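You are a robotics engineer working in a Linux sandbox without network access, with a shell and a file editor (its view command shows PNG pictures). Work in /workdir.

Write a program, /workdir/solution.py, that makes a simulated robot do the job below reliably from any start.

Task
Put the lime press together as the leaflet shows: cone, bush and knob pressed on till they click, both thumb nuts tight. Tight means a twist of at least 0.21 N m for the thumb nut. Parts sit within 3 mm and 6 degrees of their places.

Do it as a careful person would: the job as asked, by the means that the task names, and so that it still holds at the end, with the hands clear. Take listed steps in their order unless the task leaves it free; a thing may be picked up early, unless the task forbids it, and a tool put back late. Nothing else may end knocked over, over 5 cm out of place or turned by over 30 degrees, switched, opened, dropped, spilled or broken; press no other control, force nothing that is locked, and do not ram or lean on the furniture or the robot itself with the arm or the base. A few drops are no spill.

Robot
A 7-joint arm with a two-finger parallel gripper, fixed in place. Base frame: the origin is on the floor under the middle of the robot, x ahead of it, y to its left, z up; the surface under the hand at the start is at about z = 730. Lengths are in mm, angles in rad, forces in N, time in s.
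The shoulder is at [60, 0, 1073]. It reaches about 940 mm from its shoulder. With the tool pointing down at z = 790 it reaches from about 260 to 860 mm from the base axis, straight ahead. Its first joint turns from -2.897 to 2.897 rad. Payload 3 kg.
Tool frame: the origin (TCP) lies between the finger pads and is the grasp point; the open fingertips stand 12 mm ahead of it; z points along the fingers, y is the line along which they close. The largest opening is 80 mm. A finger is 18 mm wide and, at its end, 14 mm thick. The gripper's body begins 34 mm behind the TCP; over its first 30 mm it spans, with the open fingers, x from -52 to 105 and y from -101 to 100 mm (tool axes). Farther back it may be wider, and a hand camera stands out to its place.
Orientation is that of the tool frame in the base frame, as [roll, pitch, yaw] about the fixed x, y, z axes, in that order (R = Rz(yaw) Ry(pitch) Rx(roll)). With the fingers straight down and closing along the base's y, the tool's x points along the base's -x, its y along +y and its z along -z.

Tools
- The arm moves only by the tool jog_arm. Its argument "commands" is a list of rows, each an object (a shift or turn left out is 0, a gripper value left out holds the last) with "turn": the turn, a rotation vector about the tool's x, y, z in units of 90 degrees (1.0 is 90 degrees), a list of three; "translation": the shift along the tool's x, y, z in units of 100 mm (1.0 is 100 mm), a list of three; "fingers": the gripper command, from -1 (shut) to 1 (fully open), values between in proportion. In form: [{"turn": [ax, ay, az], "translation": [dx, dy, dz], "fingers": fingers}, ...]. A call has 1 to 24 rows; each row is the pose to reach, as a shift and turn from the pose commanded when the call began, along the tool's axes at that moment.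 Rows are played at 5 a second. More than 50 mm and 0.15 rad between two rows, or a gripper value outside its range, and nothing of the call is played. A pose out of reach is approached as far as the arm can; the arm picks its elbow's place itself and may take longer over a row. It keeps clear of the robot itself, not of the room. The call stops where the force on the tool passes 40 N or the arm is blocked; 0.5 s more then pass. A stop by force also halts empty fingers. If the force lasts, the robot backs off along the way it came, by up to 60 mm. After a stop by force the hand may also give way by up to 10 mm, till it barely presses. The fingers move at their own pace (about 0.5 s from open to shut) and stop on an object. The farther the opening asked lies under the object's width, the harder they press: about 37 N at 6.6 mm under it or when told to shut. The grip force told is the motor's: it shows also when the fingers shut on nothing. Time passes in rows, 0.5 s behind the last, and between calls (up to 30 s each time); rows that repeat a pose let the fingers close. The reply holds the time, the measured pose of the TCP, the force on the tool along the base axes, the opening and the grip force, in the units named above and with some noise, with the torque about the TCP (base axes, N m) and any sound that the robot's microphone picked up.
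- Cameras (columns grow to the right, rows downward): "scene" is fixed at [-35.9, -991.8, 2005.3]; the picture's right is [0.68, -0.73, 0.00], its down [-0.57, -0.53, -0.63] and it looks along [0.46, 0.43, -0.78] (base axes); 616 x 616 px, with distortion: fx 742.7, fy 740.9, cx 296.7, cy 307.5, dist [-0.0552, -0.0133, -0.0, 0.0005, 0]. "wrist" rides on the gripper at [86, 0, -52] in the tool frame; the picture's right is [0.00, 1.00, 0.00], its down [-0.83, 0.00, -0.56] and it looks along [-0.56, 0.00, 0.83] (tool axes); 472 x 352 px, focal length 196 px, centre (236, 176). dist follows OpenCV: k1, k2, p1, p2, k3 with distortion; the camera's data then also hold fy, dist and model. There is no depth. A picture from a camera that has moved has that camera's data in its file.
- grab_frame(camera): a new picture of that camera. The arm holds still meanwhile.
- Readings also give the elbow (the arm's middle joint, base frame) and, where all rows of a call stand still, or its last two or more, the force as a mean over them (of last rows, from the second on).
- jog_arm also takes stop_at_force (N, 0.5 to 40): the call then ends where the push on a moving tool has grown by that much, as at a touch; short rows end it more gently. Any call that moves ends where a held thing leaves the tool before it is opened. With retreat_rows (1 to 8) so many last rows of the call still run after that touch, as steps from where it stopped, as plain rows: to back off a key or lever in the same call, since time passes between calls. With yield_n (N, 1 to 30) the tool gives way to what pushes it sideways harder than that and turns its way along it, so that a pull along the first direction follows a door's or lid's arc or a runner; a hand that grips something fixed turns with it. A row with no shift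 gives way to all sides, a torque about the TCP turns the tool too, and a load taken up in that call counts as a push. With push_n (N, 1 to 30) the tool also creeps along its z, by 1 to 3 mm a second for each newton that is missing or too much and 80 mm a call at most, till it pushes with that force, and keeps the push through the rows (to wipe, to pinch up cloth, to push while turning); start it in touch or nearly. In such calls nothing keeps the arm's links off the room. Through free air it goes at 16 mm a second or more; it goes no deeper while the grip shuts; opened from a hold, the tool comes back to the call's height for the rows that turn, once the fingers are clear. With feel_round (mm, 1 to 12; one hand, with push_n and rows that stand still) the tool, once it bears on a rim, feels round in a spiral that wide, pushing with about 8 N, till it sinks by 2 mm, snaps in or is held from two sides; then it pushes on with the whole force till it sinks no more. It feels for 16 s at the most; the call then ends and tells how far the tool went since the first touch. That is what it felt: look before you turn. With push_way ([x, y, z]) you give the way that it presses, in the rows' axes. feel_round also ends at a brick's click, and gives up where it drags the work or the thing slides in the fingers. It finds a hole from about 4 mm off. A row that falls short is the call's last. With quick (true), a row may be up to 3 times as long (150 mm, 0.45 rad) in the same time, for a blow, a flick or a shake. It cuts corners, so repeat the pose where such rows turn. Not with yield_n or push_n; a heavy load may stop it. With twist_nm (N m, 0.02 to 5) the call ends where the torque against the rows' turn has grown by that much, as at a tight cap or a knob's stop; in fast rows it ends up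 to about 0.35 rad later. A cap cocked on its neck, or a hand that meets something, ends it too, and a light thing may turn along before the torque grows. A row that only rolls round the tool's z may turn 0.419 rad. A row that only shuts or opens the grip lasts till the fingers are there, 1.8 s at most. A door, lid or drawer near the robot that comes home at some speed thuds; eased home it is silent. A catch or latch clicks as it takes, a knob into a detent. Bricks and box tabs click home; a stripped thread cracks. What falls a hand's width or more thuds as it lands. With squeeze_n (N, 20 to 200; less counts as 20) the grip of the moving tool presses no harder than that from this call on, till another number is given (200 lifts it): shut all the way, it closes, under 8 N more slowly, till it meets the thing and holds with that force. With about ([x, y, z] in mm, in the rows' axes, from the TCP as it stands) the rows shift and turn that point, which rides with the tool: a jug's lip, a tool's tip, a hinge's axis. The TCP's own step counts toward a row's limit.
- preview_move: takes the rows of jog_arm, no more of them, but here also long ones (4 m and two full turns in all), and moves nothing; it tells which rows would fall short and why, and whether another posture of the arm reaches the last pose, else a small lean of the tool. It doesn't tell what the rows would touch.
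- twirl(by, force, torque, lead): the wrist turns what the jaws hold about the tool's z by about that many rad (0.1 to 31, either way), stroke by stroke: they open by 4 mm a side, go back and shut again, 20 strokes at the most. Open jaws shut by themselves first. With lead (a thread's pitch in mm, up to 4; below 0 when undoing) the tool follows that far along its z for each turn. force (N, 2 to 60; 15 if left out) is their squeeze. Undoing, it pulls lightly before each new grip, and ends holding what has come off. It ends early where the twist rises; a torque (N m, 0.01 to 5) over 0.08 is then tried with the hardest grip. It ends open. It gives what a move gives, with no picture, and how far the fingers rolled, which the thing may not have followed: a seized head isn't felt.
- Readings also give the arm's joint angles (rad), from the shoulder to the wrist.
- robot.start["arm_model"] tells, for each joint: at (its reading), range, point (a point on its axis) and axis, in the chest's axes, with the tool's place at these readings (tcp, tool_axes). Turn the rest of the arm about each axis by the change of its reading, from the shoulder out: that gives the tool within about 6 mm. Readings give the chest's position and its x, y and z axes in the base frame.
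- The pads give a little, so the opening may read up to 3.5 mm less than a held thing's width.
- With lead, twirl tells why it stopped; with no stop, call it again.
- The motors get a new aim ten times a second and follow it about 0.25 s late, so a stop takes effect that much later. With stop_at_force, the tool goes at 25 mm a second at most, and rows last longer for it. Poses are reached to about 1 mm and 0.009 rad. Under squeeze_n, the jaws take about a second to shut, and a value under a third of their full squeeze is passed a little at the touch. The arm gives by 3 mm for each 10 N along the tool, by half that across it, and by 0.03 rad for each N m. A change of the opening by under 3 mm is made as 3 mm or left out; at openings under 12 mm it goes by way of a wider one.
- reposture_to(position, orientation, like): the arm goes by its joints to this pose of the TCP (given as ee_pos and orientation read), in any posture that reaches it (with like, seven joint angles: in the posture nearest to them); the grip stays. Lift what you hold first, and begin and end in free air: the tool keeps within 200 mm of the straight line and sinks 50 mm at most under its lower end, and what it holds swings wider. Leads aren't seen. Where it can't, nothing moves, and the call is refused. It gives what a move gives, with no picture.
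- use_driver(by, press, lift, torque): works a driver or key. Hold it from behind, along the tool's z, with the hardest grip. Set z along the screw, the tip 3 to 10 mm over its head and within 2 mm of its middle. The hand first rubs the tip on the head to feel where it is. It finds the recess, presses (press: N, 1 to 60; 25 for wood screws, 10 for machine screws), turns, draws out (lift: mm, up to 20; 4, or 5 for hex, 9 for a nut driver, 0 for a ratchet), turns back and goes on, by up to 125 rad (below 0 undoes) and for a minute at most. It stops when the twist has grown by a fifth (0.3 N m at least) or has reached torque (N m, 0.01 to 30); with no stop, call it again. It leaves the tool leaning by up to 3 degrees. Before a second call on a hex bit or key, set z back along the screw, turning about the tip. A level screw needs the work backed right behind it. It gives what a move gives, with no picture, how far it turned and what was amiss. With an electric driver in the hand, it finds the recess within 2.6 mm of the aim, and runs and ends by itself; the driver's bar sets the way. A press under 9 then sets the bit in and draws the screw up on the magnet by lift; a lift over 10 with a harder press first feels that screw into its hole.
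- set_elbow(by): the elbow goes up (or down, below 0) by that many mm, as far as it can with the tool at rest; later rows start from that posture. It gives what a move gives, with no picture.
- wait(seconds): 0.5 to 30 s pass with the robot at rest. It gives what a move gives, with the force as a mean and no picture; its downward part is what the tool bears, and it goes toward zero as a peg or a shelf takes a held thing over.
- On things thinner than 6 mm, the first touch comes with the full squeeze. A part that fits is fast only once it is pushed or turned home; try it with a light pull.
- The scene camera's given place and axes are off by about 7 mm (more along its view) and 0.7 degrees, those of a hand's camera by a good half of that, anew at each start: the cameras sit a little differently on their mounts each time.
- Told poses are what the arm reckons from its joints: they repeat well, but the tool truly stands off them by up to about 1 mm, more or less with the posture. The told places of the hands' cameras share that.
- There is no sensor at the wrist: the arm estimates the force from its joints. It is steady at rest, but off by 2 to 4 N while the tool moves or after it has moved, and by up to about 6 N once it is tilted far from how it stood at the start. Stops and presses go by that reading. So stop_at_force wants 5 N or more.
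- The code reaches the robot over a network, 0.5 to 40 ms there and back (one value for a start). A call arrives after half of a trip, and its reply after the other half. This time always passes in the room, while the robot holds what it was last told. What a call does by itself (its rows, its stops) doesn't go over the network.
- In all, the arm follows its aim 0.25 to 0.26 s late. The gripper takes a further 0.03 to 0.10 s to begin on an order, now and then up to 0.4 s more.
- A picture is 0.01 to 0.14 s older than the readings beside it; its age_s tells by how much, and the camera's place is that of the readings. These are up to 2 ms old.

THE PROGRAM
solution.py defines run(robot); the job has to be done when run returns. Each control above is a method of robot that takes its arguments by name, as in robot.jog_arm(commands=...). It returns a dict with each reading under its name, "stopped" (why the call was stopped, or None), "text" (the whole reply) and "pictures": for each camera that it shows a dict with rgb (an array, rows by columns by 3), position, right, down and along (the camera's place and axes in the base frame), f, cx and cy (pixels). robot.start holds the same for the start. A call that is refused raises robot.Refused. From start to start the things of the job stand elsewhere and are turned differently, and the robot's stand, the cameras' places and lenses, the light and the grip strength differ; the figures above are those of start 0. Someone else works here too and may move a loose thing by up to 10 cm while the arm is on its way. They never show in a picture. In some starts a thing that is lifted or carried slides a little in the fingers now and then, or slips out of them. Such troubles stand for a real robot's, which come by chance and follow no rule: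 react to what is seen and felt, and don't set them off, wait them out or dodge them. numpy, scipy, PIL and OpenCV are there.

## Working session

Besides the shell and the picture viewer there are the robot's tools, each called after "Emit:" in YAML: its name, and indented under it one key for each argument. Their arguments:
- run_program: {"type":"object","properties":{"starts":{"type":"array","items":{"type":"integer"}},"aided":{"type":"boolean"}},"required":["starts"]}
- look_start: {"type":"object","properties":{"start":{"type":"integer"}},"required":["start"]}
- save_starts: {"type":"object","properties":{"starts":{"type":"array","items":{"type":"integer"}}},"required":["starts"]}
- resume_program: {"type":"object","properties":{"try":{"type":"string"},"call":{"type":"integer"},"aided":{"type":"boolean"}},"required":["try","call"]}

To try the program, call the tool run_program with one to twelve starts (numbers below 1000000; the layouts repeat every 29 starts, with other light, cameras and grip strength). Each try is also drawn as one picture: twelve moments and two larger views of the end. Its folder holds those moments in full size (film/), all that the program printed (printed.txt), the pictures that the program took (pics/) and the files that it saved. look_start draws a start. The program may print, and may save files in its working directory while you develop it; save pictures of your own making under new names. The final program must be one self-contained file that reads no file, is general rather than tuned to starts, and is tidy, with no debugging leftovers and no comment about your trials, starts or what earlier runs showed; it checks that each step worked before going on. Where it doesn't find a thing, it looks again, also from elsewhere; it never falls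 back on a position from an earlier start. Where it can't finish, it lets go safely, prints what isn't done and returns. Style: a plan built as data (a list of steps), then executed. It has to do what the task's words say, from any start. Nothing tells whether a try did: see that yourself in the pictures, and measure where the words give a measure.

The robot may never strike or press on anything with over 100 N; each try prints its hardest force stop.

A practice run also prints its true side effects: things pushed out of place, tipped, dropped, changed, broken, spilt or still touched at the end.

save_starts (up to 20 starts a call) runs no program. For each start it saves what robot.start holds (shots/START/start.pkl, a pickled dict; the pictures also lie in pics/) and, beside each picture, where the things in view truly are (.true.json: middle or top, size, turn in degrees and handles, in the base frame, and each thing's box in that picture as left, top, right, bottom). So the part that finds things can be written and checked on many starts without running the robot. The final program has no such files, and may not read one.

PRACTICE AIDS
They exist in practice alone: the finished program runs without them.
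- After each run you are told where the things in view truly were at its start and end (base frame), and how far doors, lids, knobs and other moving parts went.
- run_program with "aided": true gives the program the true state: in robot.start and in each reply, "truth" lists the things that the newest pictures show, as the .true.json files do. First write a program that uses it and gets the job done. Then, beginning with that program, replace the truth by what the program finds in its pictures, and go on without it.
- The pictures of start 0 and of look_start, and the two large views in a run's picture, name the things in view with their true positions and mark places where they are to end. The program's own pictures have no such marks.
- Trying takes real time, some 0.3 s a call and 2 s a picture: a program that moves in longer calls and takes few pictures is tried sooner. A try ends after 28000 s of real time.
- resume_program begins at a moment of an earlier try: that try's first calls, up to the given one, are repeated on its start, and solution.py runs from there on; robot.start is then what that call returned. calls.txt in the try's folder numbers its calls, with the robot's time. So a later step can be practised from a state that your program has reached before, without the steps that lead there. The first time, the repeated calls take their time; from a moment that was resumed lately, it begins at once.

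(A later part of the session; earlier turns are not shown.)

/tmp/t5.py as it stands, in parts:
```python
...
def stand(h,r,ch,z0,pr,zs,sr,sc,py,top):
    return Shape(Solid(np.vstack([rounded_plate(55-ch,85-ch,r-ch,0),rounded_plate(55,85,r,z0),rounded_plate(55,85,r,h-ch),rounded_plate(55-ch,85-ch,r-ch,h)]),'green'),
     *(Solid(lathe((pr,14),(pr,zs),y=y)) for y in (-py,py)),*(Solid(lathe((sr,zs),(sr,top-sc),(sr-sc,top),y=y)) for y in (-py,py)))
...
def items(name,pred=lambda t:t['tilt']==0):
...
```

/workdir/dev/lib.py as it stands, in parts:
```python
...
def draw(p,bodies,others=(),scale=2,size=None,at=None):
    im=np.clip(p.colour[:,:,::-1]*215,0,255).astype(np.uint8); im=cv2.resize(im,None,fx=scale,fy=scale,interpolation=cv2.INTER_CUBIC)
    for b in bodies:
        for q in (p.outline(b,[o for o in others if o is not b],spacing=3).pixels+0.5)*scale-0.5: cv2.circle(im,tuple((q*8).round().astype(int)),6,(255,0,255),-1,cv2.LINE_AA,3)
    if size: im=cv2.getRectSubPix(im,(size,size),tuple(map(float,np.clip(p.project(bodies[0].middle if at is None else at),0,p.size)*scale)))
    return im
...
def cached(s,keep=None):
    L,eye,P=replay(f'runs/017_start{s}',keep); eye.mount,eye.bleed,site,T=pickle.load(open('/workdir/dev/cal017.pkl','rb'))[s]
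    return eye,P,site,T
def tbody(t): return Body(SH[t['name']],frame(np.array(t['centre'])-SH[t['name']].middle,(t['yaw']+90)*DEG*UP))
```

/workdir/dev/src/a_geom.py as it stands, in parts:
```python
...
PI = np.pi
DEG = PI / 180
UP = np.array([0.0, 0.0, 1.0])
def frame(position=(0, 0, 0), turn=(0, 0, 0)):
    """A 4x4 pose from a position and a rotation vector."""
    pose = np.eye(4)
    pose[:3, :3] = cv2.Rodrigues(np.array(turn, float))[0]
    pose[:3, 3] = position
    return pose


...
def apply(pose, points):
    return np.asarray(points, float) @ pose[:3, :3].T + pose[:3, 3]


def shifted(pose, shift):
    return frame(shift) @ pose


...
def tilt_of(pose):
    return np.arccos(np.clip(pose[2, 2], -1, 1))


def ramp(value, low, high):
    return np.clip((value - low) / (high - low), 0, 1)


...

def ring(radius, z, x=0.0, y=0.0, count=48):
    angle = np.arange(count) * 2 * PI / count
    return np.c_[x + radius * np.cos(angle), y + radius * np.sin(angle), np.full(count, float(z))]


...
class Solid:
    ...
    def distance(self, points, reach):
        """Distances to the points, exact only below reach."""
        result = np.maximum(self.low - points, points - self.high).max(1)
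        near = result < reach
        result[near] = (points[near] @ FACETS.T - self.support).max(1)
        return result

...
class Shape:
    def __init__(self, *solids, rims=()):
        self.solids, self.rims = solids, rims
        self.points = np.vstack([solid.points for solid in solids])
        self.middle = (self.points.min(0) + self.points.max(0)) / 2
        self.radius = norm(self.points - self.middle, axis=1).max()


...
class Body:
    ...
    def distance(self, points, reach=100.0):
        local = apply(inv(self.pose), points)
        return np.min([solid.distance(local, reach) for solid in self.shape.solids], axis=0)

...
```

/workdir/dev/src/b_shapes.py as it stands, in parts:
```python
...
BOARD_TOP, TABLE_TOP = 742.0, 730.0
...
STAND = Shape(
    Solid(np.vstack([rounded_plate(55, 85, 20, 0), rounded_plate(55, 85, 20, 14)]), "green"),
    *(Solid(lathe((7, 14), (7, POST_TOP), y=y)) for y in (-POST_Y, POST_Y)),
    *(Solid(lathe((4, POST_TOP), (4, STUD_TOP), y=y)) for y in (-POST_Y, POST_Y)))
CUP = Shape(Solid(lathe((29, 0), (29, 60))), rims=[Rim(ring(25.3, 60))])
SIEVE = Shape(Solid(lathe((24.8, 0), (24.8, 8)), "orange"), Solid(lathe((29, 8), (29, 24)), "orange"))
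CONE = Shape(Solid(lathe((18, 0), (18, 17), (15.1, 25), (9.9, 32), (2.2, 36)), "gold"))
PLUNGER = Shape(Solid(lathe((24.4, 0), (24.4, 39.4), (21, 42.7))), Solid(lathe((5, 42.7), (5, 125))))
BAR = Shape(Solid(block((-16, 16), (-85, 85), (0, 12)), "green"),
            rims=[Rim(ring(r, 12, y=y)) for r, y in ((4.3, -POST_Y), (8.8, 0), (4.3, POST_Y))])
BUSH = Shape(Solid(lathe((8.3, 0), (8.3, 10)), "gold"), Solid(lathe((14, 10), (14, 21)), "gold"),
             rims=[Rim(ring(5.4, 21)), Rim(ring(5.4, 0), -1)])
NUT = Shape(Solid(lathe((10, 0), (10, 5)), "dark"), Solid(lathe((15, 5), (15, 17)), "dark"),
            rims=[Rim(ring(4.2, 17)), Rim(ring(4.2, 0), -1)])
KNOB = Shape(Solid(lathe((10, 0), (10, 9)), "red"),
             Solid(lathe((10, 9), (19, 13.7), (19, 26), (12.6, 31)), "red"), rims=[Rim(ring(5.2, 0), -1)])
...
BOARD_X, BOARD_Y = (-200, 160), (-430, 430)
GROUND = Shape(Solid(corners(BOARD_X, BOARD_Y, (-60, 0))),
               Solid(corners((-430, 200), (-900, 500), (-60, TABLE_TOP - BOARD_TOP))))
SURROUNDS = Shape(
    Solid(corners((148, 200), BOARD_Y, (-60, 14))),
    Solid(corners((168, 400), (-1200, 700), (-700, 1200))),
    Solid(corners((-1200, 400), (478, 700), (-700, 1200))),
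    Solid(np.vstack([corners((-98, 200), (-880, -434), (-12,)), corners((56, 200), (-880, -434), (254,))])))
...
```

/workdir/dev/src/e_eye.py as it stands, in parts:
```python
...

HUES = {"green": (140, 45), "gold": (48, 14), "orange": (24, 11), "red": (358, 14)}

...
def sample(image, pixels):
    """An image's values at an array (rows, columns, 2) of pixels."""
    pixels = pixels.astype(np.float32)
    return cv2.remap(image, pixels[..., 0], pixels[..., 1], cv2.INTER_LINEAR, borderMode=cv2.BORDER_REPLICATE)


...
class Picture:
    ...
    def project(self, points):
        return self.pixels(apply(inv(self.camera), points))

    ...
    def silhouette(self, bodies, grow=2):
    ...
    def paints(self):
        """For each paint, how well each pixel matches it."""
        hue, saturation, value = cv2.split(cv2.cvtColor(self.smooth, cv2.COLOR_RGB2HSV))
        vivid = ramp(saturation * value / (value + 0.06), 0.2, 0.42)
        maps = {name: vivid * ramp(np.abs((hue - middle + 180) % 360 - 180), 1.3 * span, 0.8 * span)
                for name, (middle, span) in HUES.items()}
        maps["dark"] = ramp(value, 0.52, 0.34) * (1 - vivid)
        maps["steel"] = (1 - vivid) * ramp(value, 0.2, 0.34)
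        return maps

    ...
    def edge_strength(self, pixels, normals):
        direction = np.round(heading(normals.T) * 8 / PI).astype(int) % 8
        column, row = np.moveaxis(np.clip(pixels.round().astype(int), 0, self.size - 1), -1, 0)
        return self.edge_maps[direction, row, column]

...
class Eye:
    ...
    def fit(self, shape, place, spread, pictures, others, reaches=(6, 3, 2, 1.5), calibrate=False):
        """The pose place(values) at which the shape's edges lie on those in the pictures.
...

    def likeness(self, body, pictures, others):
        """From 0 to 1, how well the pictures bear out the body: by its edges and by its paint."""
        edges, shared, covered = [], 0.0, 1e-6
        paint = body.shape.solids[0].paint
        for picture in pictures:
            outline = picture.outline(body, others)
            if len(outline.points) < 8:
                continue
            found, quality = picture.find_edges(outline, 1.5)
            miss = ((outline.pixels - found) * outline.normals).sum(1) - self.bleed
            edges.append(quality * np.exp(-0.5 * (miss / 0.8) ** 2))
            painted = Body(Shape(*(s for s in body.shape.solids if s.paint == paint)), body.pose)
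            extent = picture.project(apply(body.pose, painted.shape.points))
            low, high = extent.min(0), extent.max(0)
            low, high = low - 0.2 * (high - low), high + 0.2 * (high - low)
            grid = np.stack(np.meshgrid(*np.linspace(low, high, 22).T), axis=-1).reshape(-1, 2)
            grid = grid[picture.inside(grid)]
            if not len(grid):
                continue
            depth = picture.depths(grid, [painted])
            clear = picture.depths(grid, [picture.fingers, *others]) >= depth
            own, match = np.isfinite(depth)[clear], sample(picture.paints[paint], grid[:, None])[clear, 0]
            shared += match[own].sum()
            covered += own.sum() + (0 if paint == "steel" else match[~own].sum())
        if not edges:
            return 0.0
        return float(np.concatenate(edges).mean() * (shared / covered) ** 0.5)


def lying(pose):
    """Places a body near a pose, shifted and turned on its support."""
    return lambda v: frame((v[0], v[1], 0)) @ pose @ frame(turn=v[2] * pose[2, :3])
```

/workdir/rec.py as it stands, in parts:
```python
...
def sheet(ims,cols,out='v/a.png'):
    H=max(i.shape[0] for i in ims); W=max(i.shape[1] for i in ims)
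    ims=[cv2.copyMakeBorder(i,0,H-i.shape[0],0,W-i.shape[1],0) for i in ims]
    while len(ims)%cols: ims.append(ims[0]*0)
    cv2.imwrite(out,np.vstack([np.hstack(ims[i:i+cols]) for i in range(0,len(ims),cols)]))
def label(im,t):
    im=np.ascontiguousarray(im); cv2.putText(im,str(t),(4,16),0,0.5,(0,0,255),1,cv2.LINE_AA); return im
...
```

```bash
cd /workdir && python3 - <<'EOF'
f='dev/src/e_eye.py'; s=open(f).read()
s=s.replace('HUES = {"green": (140, 45), "gold": (48, 14), "orange": (24, 11), "red": (358, 14)}','HUES = {"green": (140, 45), "gold": (43, 12), "orange": (22, 9), "red": (0, 11)}')
s=s.replace("ramp(saturation * value / (value + 0.06), 0.2, 0.42)","ramp(saturation * value / (value + 0.06), 0.18, 0.36)")
s=s.replace('''        paint = body.shape.solids[0].paint
''','''        paint = body.shape.paint
''')
s=s.replace('''    def likeness(self, body''','''    def sweep(self, body, shifts, pictures, others):
        """Roughly how well the body's outline suits the pictures at each of the shifts."""
        total, count = np.zeros(len(shifts)), 0.5
        for picture in pictures:
            depth = apply(inv(picture.camera), body.middle)[2]
            if depth < 40 or not picture.inside(picture.project(body.middle), 0):
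                continue
            scale = picture.focal / depth
            outline = picture.outline(body, others, spacing=scale * body.shape.radius / 9)
            painted = outline.paints == body.shape.paint
            if painted.sum() < 10:
                continue
            pixels = picture.project(apply(body.pose, outline.points) + shifts[:, None])
            if body.shape.paint == "steel":
                match = picture.edge_strength(pixels, outline.normals)
            else:
                paint, margin = picture.paints[body.shape.paint], (1 + 2 * scale) * outline.normals
                match = (sample(paint, pixels - margin) - sample(paint, pixels + margin))[:, painted]
            total, count = total + match.mean(1, dtype=float), count + 1
        return total / count

    def likeness(self, body''')
s=s.replace('''def lying(pose):
    """Places a body near a pose, shifted and turned on its support."""
    return lambda v: frame((v[0], v[1], 0)) @ pose @ frame(turn=v[2] * pose[2, :3])
''','''def lying(pose):
    """Places a body near a pose, shifted and turned on its support."""
    return lambda v: frame((v[0], v[1], 0)) @ pose @ frame(turn=v[2] * pose[2, :3])


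def floating(pose, pivot):
    """Places a body near a pose, shifted freely and turned about a point of its own."""
    return lambda v: frame(v[:3]) @ pose @ frame(pivot, v[3:]) @ frame(-pivot)
''')
open(f,'w').write(s)
f='dev/src/a_geom.py'; s=open(f).read()
s=s.replace('''        self.solids, self.rims = solids, rims
''','''        self.solids, self.rims, self.paint = solids, rims, solids[0].paint
''')
s=s.replace('''def ring(radius''','''def lattice(*axes):
    return np.stack(np.meshgrid(*axes, indexing="ij"), axis=-1).astype(float)


def ring(radius''')
open(f,'w').write(s)
EOF
cat > dev/src/f_find.py <<'EOF'
# ---------------------------------------------------------------- finding things in pictures

@dataclass(eq=False)
class Part(Body):
    """A part, its width between the fingers, and heights above its foot: of that width and of the TCP."""
    width: float
    waist: float
    hold: float
    round: bool = True
    seated: bool = False


class Bench:
    """What is known of the bench: where its fixed things, the stand and the parts are."""

    def __init__(self, parts):
        self.parts = parts
        self.ground, self.surrounds = Body(GROUND, None), Body(SURROUNDS, None)
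        self.stand = Body(STAND, None)

    @property
    def site(self):
        return self.ground.pose

    def set_site(self, pose):
        self.ground.pose = self.surrounds.pose = self.stand.pose = pose

    @property
    def press(self):
        return [self.stand] + [part for part in self.parts if part.seated]

    def move_press(self, pose):
        change = pose @ inv(self.stand.pose)
        for body in self.press:
            body.pose = change @ body.pose

    def things(self, but=()):
        return [body for body in (self.stand, *self.parts) if body.pose is not None and body not in but]

    def levels(self, point, doubt=25.0):
        """The heights at which something near the point may be standing."""
        x, y, _ = apply(inv(self.site), point)
        inside = min(x - BOARD_X[0], y - BOARD_Y[0], BOARD_Y[1] - y)
        return [BOARD_TOP] * bool(inside > -doubt) + [TABLE_TOP] * bool(inside < doubt)


class Finder:
    """Works out from pictures where parts are and which way up."""

    AREA = (-370, 160), (-490, 470)
    RESTS = ((0, 1.0), (PI, 0.95))
    ASKEW = 0.85

    def __init__(self, eye, bench):
        self.eye, self.bench = eye, bench

    def patches(self, part, pictures):
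        """The likeliest spots for a painted part: where all pictures show its paint."""
        step = 6.0
        grid = apply(self.bench.site, lattice(*(np.arange(*span, step) for span in (*self.AREA, (-6, 220)))))
        total, count = np.zeros(grid.shape[:3]), np.full(grid.shape[:3], 0.7)
        for picture in pictures:
            pixels = picture.project(grid).reshape(len(grid), -1, 2)
            hidden = picture.silhouette([picture.fingers, *self.bench.things(but=[part])])
            clear = picture.inside(pixels) & (sample(hidden.astype(np.float32), pixels) < 0.5)
            total += (clear * sample(picture.paints[part.shape.paint], pixels)).reshape(total.shape)
            count += clear.reshape(total.shape)
        width = 0.4 * part.shape.radius / step
        match = ndimage.gaussian_filter(total / count, (width, width, 0.7)) * np.linspace(1, 0.6, grid.shape[2])
        peaks = (match == ndimage.maximum_filter(match, (5, 5, 9))) & (match > 0.3 * match.max()) & (match > 0.03)
        return grid[peaks][np.argsort(-match[peaks])[:6]]

    def tiles(self):
        """Spots all over the bench."""
        return apply(self.bench.site, lattice(*(np.arange(*span, 48) + 24 for span in self.AREA), [20])).reshape(-1, 3)

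    def guesses(self, part, spot, askew):
        """Poses about a spot to start from: each with its likelihood, and whether it stands flat."""
        middle = part.shape.middle
        spins = [0] if part.round else np.arange(12) * PI / 12
        for level, (tilt, chance), spin in product(self.bench.levels(spot), self.RESTS[:1 + part.round], spins):
            pose = frame((*spot[:2], level + middle[2]), spin * UP) @ frame(turn=(tilt, 0, 0))
            yield pose @ frame(-middle), chance, True
        if askew:
            tilts = product((PI / 4, PI / 2, 3 * PI / 4), np.arange(12) * PI / 6) if part.round else ()
            for tilt, spin in (*tilts, *product((0, PI)[:1 + part.round], spins)):
                pose = frame(spot, spin * UP) @ frame(turn=(tilt, 0, 0))
                yield pose @ frame(-middle), self.ASKEW * (1 - 0.02 * tilt), False

    def locate(self, part, spots, pictures, askew, reach=24):
        """The pose near one of the spots that suits the pictures best, and how well."""
        others = self.bench.things(but=[part])
        across = np.arange(-reach, reach + 1, 3)
        shifts = {True: lattice(across, across, [0]).reshape(-1, 3),
                  False: lattice(across, across, (-12, -8, -4, 0, 4, 8, 12)).reshape(-1, 3)}
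        starts = {True: [], False: []}
        for spot in spots:
            for pose, chance, flat in self.guesses(part, spot, askew):
                scores = self.eye.sweep(Body(part.shape, pose), shifts[flat], pictures, None)
                pose = shifted(pose, shifts[flat][scores.argmax()])
                middle = apply(pose, [part.shape.middle])
                if all(other.distance(middle)[0] > 4 for other in others):
                    starts[flat].append((scores.max() * chance, pose, chance))
        best = (0.0, None)
        for flat, options in starts.items():
            for _, pose, chance in sorted(options, key=lambda option: -option[0])[:6]:
                pose = self.refine(part, pose, pictures, flat)
                likeness = chance * self.eye.likeness(Body(part.shape, pose), pictures, others)
                best = max(best, (likeness, pose), key=lambda option: option[0])
        return best

    def refine(self, part, pose, pictures, flat, leeway=5.0):
        spin = 1e-4 if part.round else 0.03 * leeway
        if flat:
            place, spread, reaches = lying(pose), (leeway, leeway, spin), (4, 2.5, 1.5)
        else:
            place, reaches = floating(pose, part.shape.middle), (6, 4, 3, 2, 1.5, 1.5)
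            spread = (leeway, leeway, leeway, 0.06 * leeway, 0.06 * leeway, spin)
        return self.eye.fit(part.shape, place, spread, pictures, self.bench.things(but=[part]), reaches)

    def search(self, part, pictures, askew):
        spots = self.tiles() if part.shape.paint == "steel" else self.patches(part, pictures)
        return self.locate(part, spots, pictures, askew)


EOF
cat >> dev/lib.py <<'EOF'
def kit():
    return {'push knob':[Part(KNOB,None,38,20,22)],'pip sieve':[Part(SIEVE,None,58,16,22)],'cross bar':[Part(BAR,None,32,8,16.5,round=False)],'ribbed cone':[Part(CONE,None,36,12,19)],'guide bush':[Part(BUSH,None,28,15.5,23)],
      'steel juice cup':[Part(CUP,None,58,40,50)],'plunger':[Part(PLUNGER,None,10,100,108)],'thumb nut':[Part(NUT,None,30,11,15),Part(NUT,None,30,11,15)]}
EOF
cat > /tmp/t7.py <<'EOF'
exec(open('/workdir/dev/lib.py').read())
for s in map(int,sys.argv[1:]):
    eye,P,site,T=cached(s); K=kit(); bench=Bench([p for v in K.values() for p in v]); bench.set_site(site); F=Finder(eye,bench)
    S=[p for p in P if p.tag in('first','survey')]+[p for p in P if p.tag=='cal'][:4]; out=f'{s}: '; out2='    '
    for name,v in K.items():
        for part in v:
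            t0=time.time(); l,pose=F.search(part,S,False); part.pose=pose
            if pose is None: out+=f'{name[-5:]} NONE | '; continue
            t=min((t for t in T if t['name']==name),key=lambda t:norm(np.array(t['centre'])-part.middle),default=None)
            out+=f"{name[-5:]} {l:.2f} e{norm(np.array(t['centre'])-part.middle) if t else -1:.0f} t{tilt_of(pose)/DEG:.0f}/{t['tilt'] if t else ''} {time.time()-t0:.1f}s | "
    for name,v in K.items():
        for part in v:
            if part.pose is None: continue
            C=[p for p in P if p.tag==name and norm(p.project(part.middle)-p.centre)<35]
            if not C: continue
            t0=time.time(); l,pose=F.locate(part,[part.middle],C,True,reach=12); part.pose=pose
            t=min((t for t in T if t['name']==name),key=lambda t:norm(np.array(t['centre'])-part.middle))
            out2+=f"{name[-5:]} {l:.2f} e{norm(np.array(t['centre'])-part.middle):.1f} t{tilt_of(pose)/DEG:.0f}/{t['tilt']} {time.time()-t0:.1f}s | "
    print(out); print(out2,flush=True)
EOF
(timeout 550 python3 -u /tmp/t7.py 0 1 3 5 7 9 > /tmp/o1 2>&1 & timeout 550 python3 -u /tmp/t7.py 15 19 20 23 25 27 > /tmp/o2 2>&1; wait; cat /tmp/o1 /tmp/o2)
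```

```text
0:  knob 0.80 e1 t0/0 0.5s | sieve 0.54 e1 t0/0 0.8s | s bar 0.74 e1 t0/0 1.0s |  cone 0.85 e2 t0/0 0.6s |  bush 0.64 e1 t180/180 0.6s | e cup 0.63 e0 t0/0 5.3s | unger 0.74 e1 t0/0 4.0s | b nut 0.71 e1 t0/0 1.1s | b nut 0.35 e13 t0/0 1.0s | 
     knob 0.71 e0.7 t0/0 0.5s | sieve 0.78 e0.6 t0/0 0.6s | s bar 0.74 e0.3 t0/0 0.7s |  cone 0.78 e1.4 t0/0 0.4s |  bush 0.62 e0.8 t180/180 0.6s | e cup 0.58 e0.2 t0/0 0.6s | unger 0.74 e0.9 t0/0 0.6s | b nut 0.56 e0.7 t0/0 0.6s | b nut 0.28 e13.9 t0/0 0.6s | 
1:  knob 0.75 e1 t0/0 0.5s | sieve 0.66 e0 t0/0 0.7s | s bar 0.66 e1 t0/0 0.9s |  cone 0.83 e0 t0/0 0.7s |  bush 0.77 e1 t0/0 0.6s | e cup 0.60 e0 t0/0 5.4s | unger 0.62 e1 t0/0 4.0s | b nut 0.66 e1 t0/0 1.0s | b nut 0.64 e1 t0/0 1.0s | 
     knob 0.69 e0.9 t0/0 0.5s | sieve 0.78 e0.7 t0/0 0.5s | s bar 0.78 e1.3 t0/0 0.6s |  cone 0.86 e0.2 t0/0 0.5s |  bush 0.82 e1.1 t0/0 0.5s | e cup 0.65 e0.7 t0/0 0.6s | unger 0.64 e1.0 t0/0 0.5s | b nut 0.68 e1.0 t0/0 0.5s | b nut 0.73 e0.5 t0/0 0.5s | 
3:  knob 0.71 e1 t0/0 0.5s | sieve 0.52 e1 t0/0 0.5s | s bar 0.43 e12 t0/0 1.0s |  cone 0.83 e1 t0/0 0.7s |  bush 0.76 e1 t0/0 0.5s | e cup 0.49 e2 t0/0 5.6s | unger 0.63 e1 t0/0 4.4s | b nut 0.77 e1 t0/0 1.1s | b nut 0.60 e1 t0/0 1.0s | 
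     knob 0.52 e0.8 t5/0 0.6s | sieve 0.70 e0.2 t0/0 0.6s | s bar 0.71 e1.4 t0/0 0.7s |  cone 0.82 e0.6 t0/0 0.5s |  bush 0.78 e0.9 t0/0 0.6s | e cup 0.53 e1.2 t0/0 0.6s | unger 0.64 e0.7 t0/0 0.6s | b nut 0.75 e1.1 t0/0 0.6s | b nut 0.66 e1.8 t0/0 0.6s | 
5:  knob 0.75 e1 t0/0 0.5s | sieve 0.64 e0 t0/0 0.7s | s bar 0.46 e19 t0/0 1.0s |  cone 0.88 e0 t0/0 0.8s |  bush 0.83 e1 t0/0 0.9s | e cup 0.65 e1 t0/0 5.4s | unger 0.69 e1 t0/0 4.1s | b nut 0.69 e1 t0/0 1.0s | b nut 0.72 e2 t0/0 1.0s | 
     knob 0.79 e0.9 t0/0 0.6s | sieve 0.78 e0.4 t0/0 0.6s | s bar 0.83 e1.0 t0/0 0.7s |  cone 0.84 e0.2 t0/0 0.5s |  bush 0.84 e0.8 t0/0 0.6s | e cup 0.67 e1.1 t0/0 0.6s | unger 0.76 e0.5 t0/0 0.6s | b nut 0.70 e0.6 t0/0 0.6s | b nut 0.52 e1.0 t0/0 0.7s | 
7:  knob 0.77 e1 t0/0 0.5s | sieve 0.60 e2 t0/0 0.8s | s bar 0.79 e0 t0/0 1.0s |  cone 0.85 e2 t0/0 0.7s |  bush 0.43 e5 t0/90 0.9s | e cup 0.64 e2 t0/0 5.4s | unger 0.82 e1 t0/0 4.2s | b nut 0.74 e1 t0/0 1.0s | b nut 0.68 e1 t0/0 1.0s | 
     knob 0.75 e1.1 t0/0 0.5s | sieve 0.71 e1.2 t0/0 0.5s | s bar 0.61 e1.3 t0/0 0.7s |  cone 0.80 e1.1 t0/0 0.4s |  bush 0.60 e1.3 t92/90 0.6s | e cup 0.64 e1.0 t0/0 0.6s | unger 0.89 e1.1 t0/0 0.6s | b nut 0.71 e1.4 t0/0 0.6s | b nut 0.62 e1.8 t0/0 0.6s | 
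9:  knob 0.70 e1 t0/0 0.5s | sieve 0.64 e0 t0/0 0.7s | s bar 0.56 e1 t0/0 1.0s |  cone 0.82 e0 t0/0 0.7s |  bush 0.61 e1 t180/180 0.5s | e cup 0.57 e2 t0/0 5.1s | unger 0.60 e1 t0/0 3.7s | b nut 0.57 e1 t0/0 0.8s | b nut 0.26 e168 t0/0 0.9s | 
     knob 0.66 e1.2 t0/0 0.5s | sieve 0.77 e0.7 t0/0 0.5s | s bar 0.72 e0.8 t0/0 0.6s |  cone 0.79 e0.4 t0/0 0.5s |  bush 0.62 e0.7 t180/180 0.5s | e cup 0.59 e1.2 t0/0 0.5s | unger 0.60 e1.1 t0/0 0.5s | b nut 0.19 e7.0 t0/0 0.5s | 
15:  knob 0.76 e1 t0/0 0.5s | sieve 0.66 e0 t0/0 0.7s | s bar 0.37 e21 t0/0 0.9s |  cone 0.82 e0 t0/0 0.7s |  bush 0.70 e1 t0/0 0.7s | e cup 0.59 e1 t0/0 5.3s | unger 0.73 e1 t0/0 4.0s | b nut 0.57 e1 t0/0 1.1s | b nut 0.38 e5 t0/48 1.1s | 
     knob 0.67 e0.7 t0/0 0.6s | sieve 0.85 e0.2 t0/0 0.6s | s bar 0.74 e0.4 t0/0 0.7s |  cone 0.80 e0.4 t0/0 0.5s |  bush 0.84 e0.6 t0/0 0.6s | e cup 0.64 e0.2 t0/0 0.6s | unger 0.73 e0.6 t0/0 0.6s | b nut 0.60 e0.5 t0/0 0.6s | b nut 0.58 e0.8 t48/48 0.6s | 
19:  knob 0.75 e2 t0/0 0.6s | sieve 0.56 e1 t0/0 0.7s | s bar 0.70 e2 t0/0 0.9s |  cone 0.84 e1 t0/0 0.7s |  bush 0.80 e1 t0/0 0.8s | e cup 0.65 e1 t0/0 5.5s | unger 0.74 e1 t0/0 3.9s | b nut 0.64 e2 t0/0 1.0s | b nut 0.40 e4 t0/44 1.0s | 
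     knob 0.74 e1.2 t0/0 0.6s | sieve 0.77 e1.5 t0/0 0.5s | s bar 0.79 e1.4 t0/0 0.6s |  cone 0.87 e1.4 t0/0 0.4s |  bush 0.81 e1.2 t0/0 0.5s | e cup 0.60 e1.0 t0/0 0.6s | unger 0.79 e1.2 t0/0 0.5s | b nut 0.65 e1.9 t0/0 0.5s | b nut 0.47 e2.3 t38/44 0.6s | 
20:  knob 0.78 e1 t0/0 0.5s | sieve 0.57 e1 t0/0 0.7s | s bar 0.81 e1 t0/0 0.9s |  cone 0.82 e1 t0/0 0.5s |  bush 0.74 e1 t0/0 0.5s | e cup 0.60 e1 t0/0 5.5s | unger 0.72 e1 t0/0 4.3s | b nut 0.63 e1 t0/0 1.0s | b nut 0.61 e2 t0/0 1.0s | 
     knob 0.78 e1.3 t0/0 0.6s | sieve 0.76 e0.7 t0/0 0.6s | s bar 0.81 e0.7 t0/0 0.7s |  cone 0.80 e0.3 t0/0 0.5s |  bush 0.71 e2.2 t2/0 0.6s | e cup 0.66 e1.8 t0/0 0.6s | unger 0.73 e1.1 t0/0 0.6s | b nut 0.61 e2.1 t2/0 0.6s | b nut 0.47 e0.7 t0/0 0.6s | 
23:  knob 0.64 e1 t180/180 0.5s | sieve 0.66 e1 t0/0 0.7s | s bar 0.69 e2 t0/0 1.0s |  cone 0.84 e1 t0/0 0.6s |  bush 0.79 e1 t0/0 0.8s | e cup 0.69 e1 t0/0 5.7s | unger 0.75 e1 t0/0 4.5s | b nut 0.76 e1 t0/0 1.1s | b nut 0.73 e2 t0/0 1.1s | 
     knob 0.60 e7.6 t7/180 0.6s | sieve 0.79 e0.3 t0/0 0.6s | s bar 0.78 e1.7 t0/0 0.7s |  cone 0.84 e1.3 t0/0 0.5s |  bush 0.82 e1.2 t0/0 0.6s | e cup 0.61 e1.7 t0/0 0.7s | unger 0.81 e1.0 t0/0 0.7s | b nut 0.80 e1.5 t0/0 0.6s | b nut 0.66 e1.5 t0/0 0.6s | 
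25:  knob 0.74 e1 t0/0 0.5s | sieve 0.60 e1 t0/0 0.7s | s bar 0.72 e1 t0/0 0.9s |  cone 0.84 e0 t0/0 0.7s |  bush 0.42 e5 t0/90 0.7s | e cup 0.55 e1 t0/0 5.5s | unger 0.67 e1 t0/0 4.1s | b nut 0.71 e1 t0/0 1.0s | b nut 0.39 e4 t0/36 1.0s | 
     knob 0.61 e0.6 t0/0 0.5s | s bar 0.65 e0.4 t0/0 0.6s | 
27:  knob 0.72 e1 t0/0 0.5s | sieve 0.66 e1 t0/0 0.7s | s bar 0.68 e0 t0/0 0.9s |  cone 0.82 e1 t0/0 0.6s |  bush 0.71 e1 t0/0 0.6s | e cup 0.59 e1 t0/0 5.6s | unger 0.61 e1 t0/0 4.1s | b nut 0.56 e1 t0/0 1.0s | b nut 0.63 e1 t0/0 1.0s | 
     knob 0.74 e1.1 t0/0 0.5s | sieve 0.80 e1.2 t0/0 0.5s | s bar 0.71 e0.1 t0/0 0.6s |  cone 0.83 e1.1 t0/0 0.4s |  bush 0.78 e1.2 t0/0 0.5s | e cup 0.58 e0.2 t0/0 0.6s | unger 0.69 e0.6 t0/0 0.5s | b nut 0.42 e1.1 t0/0 0.5s | b nut 0.54 e1.1 t0/0 0.5s | 
```

```bash
cd /workdir && cat > /tmp/t8.py <<'EOF'
exec(open('/workdir/dev/lib.py').read())
ims=[]
for s,name in ((0,'thumb nut'),(9,'thumb nut'),(27,'thumb nut'),(23,'push knob')):
    eye,P,site,T=cached(s,(name,))
    for p in P:
        t=min((t for t in T if t['name']==name),key=lambda t:norm(p.project(np.array(t['centre'],float))-p.centre)); b=tbody(t)
        if t['tilt']==180: b.pose=frame((*t['centre'][:2],t['foot_top_z'][0]+31),(PI,0,0))
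        a=draw(p,[b],scale=3,size=240); m=p.paints[b.shape.paint]; m=cv2.resize((m*255).astype(np.uint8),None,fx=3,fy=3); m=cv2.getRectSubPix(m,(240,240),tuple(map(float,p.project(b.middle)*3)))
        ims.append(label(np.vstack([a,cv2.cvtColor(m,cv2.COLOR_GRAY2BGR)]),f'{s} {t["foot_top_z"]}'))
sheet(ims,7)
EOF
timeout 300 python3 -u /tmp/t8.py
```

```text
(no output)
```

View /workdir/v/a.png

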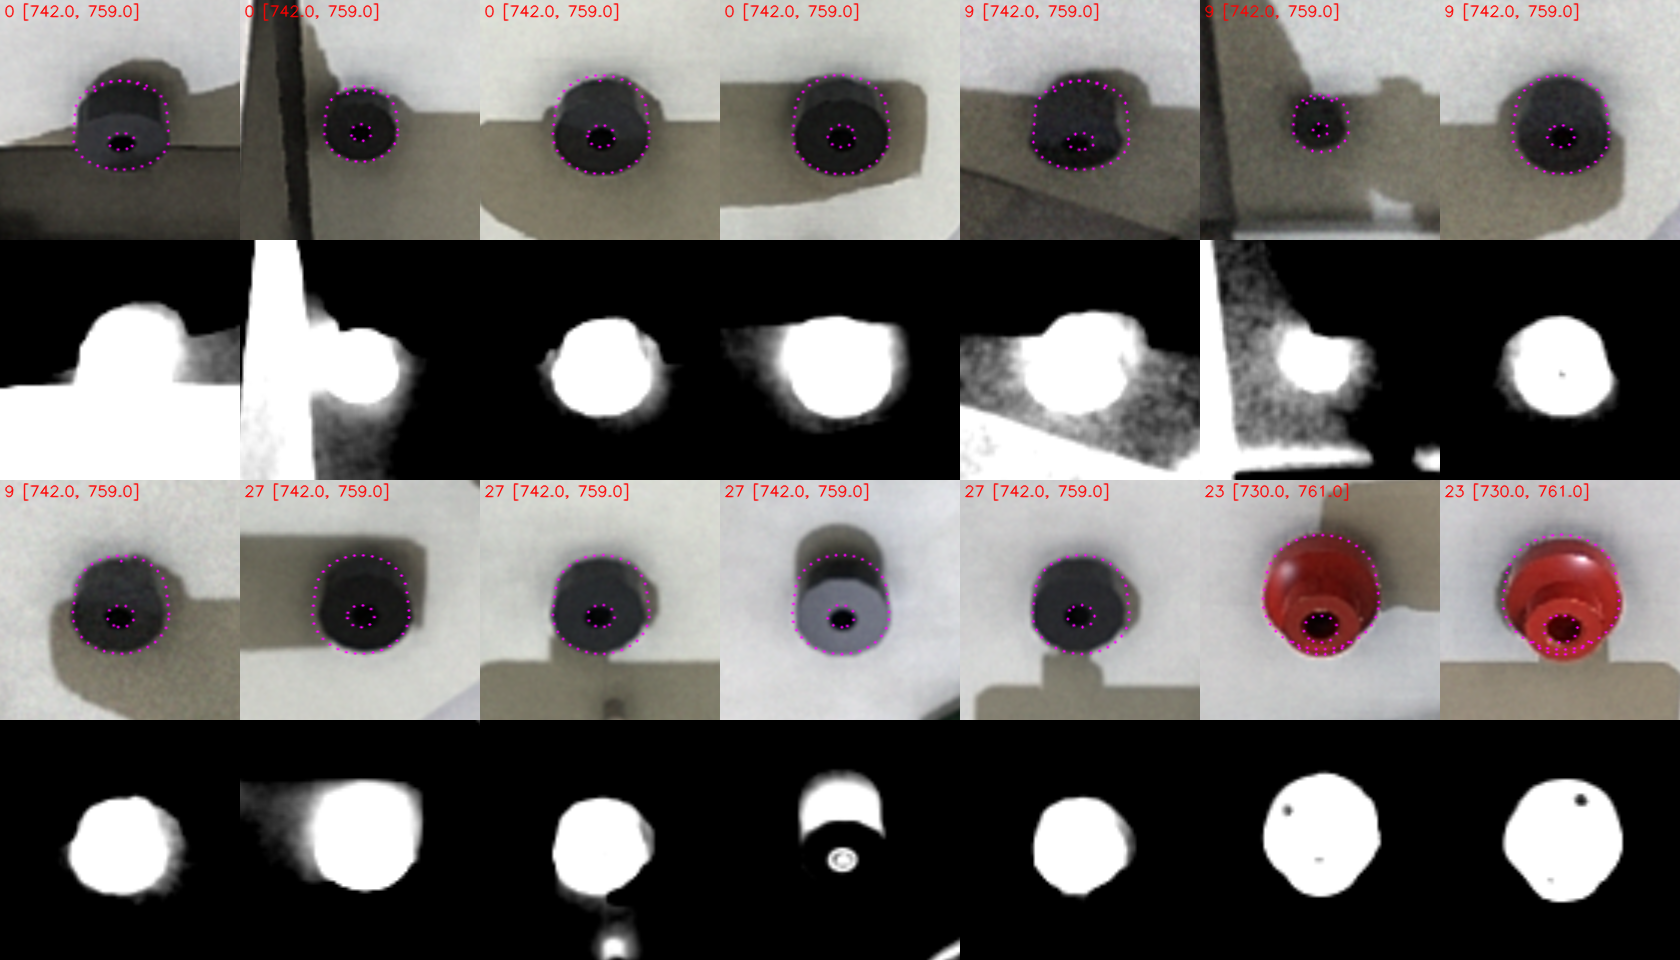

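```bash
cd /workdir && cat > /tmp/t9.py <<'EOF'
exec(open('/workdir/dev/lib.py').read())
ims=[]
for s in (1,3,5,7,9,15,19,23):
    name='thumb nut'; eye,P,site,T=cached(s,(name,))
    for p in P[:3]:
        t=min((t for t in T if t['name']==name),key=lambda t:norm(p.project(np.array(t['centre'],float))-p.centre)); b=tbody(t)
        # rectified top view at z=759
        g=lattice(np.arange(-24,24,.2),np.arange(-24,24,.2),[8.5])[:,:,0]@frame(turn=t['yaw']*DEG*UP)[:3,:3].T+t['centre']
        im=cv2.remap(p.colour,*np.moveaxis(p.project(g).astype(np.float32),-1,0),cv2.INTER_CUBIC)
        im=(np.clip(im/0.7,0,1)**0.6*255).astype(np.uint8)[:,:,::-1]; ims.append(label(im,f"{s} t{t['tilt']}"))
sheet(ims,6)
EOF
timeout 300 python3 -u /tmp/t9.py
```

```text
(no output)
```

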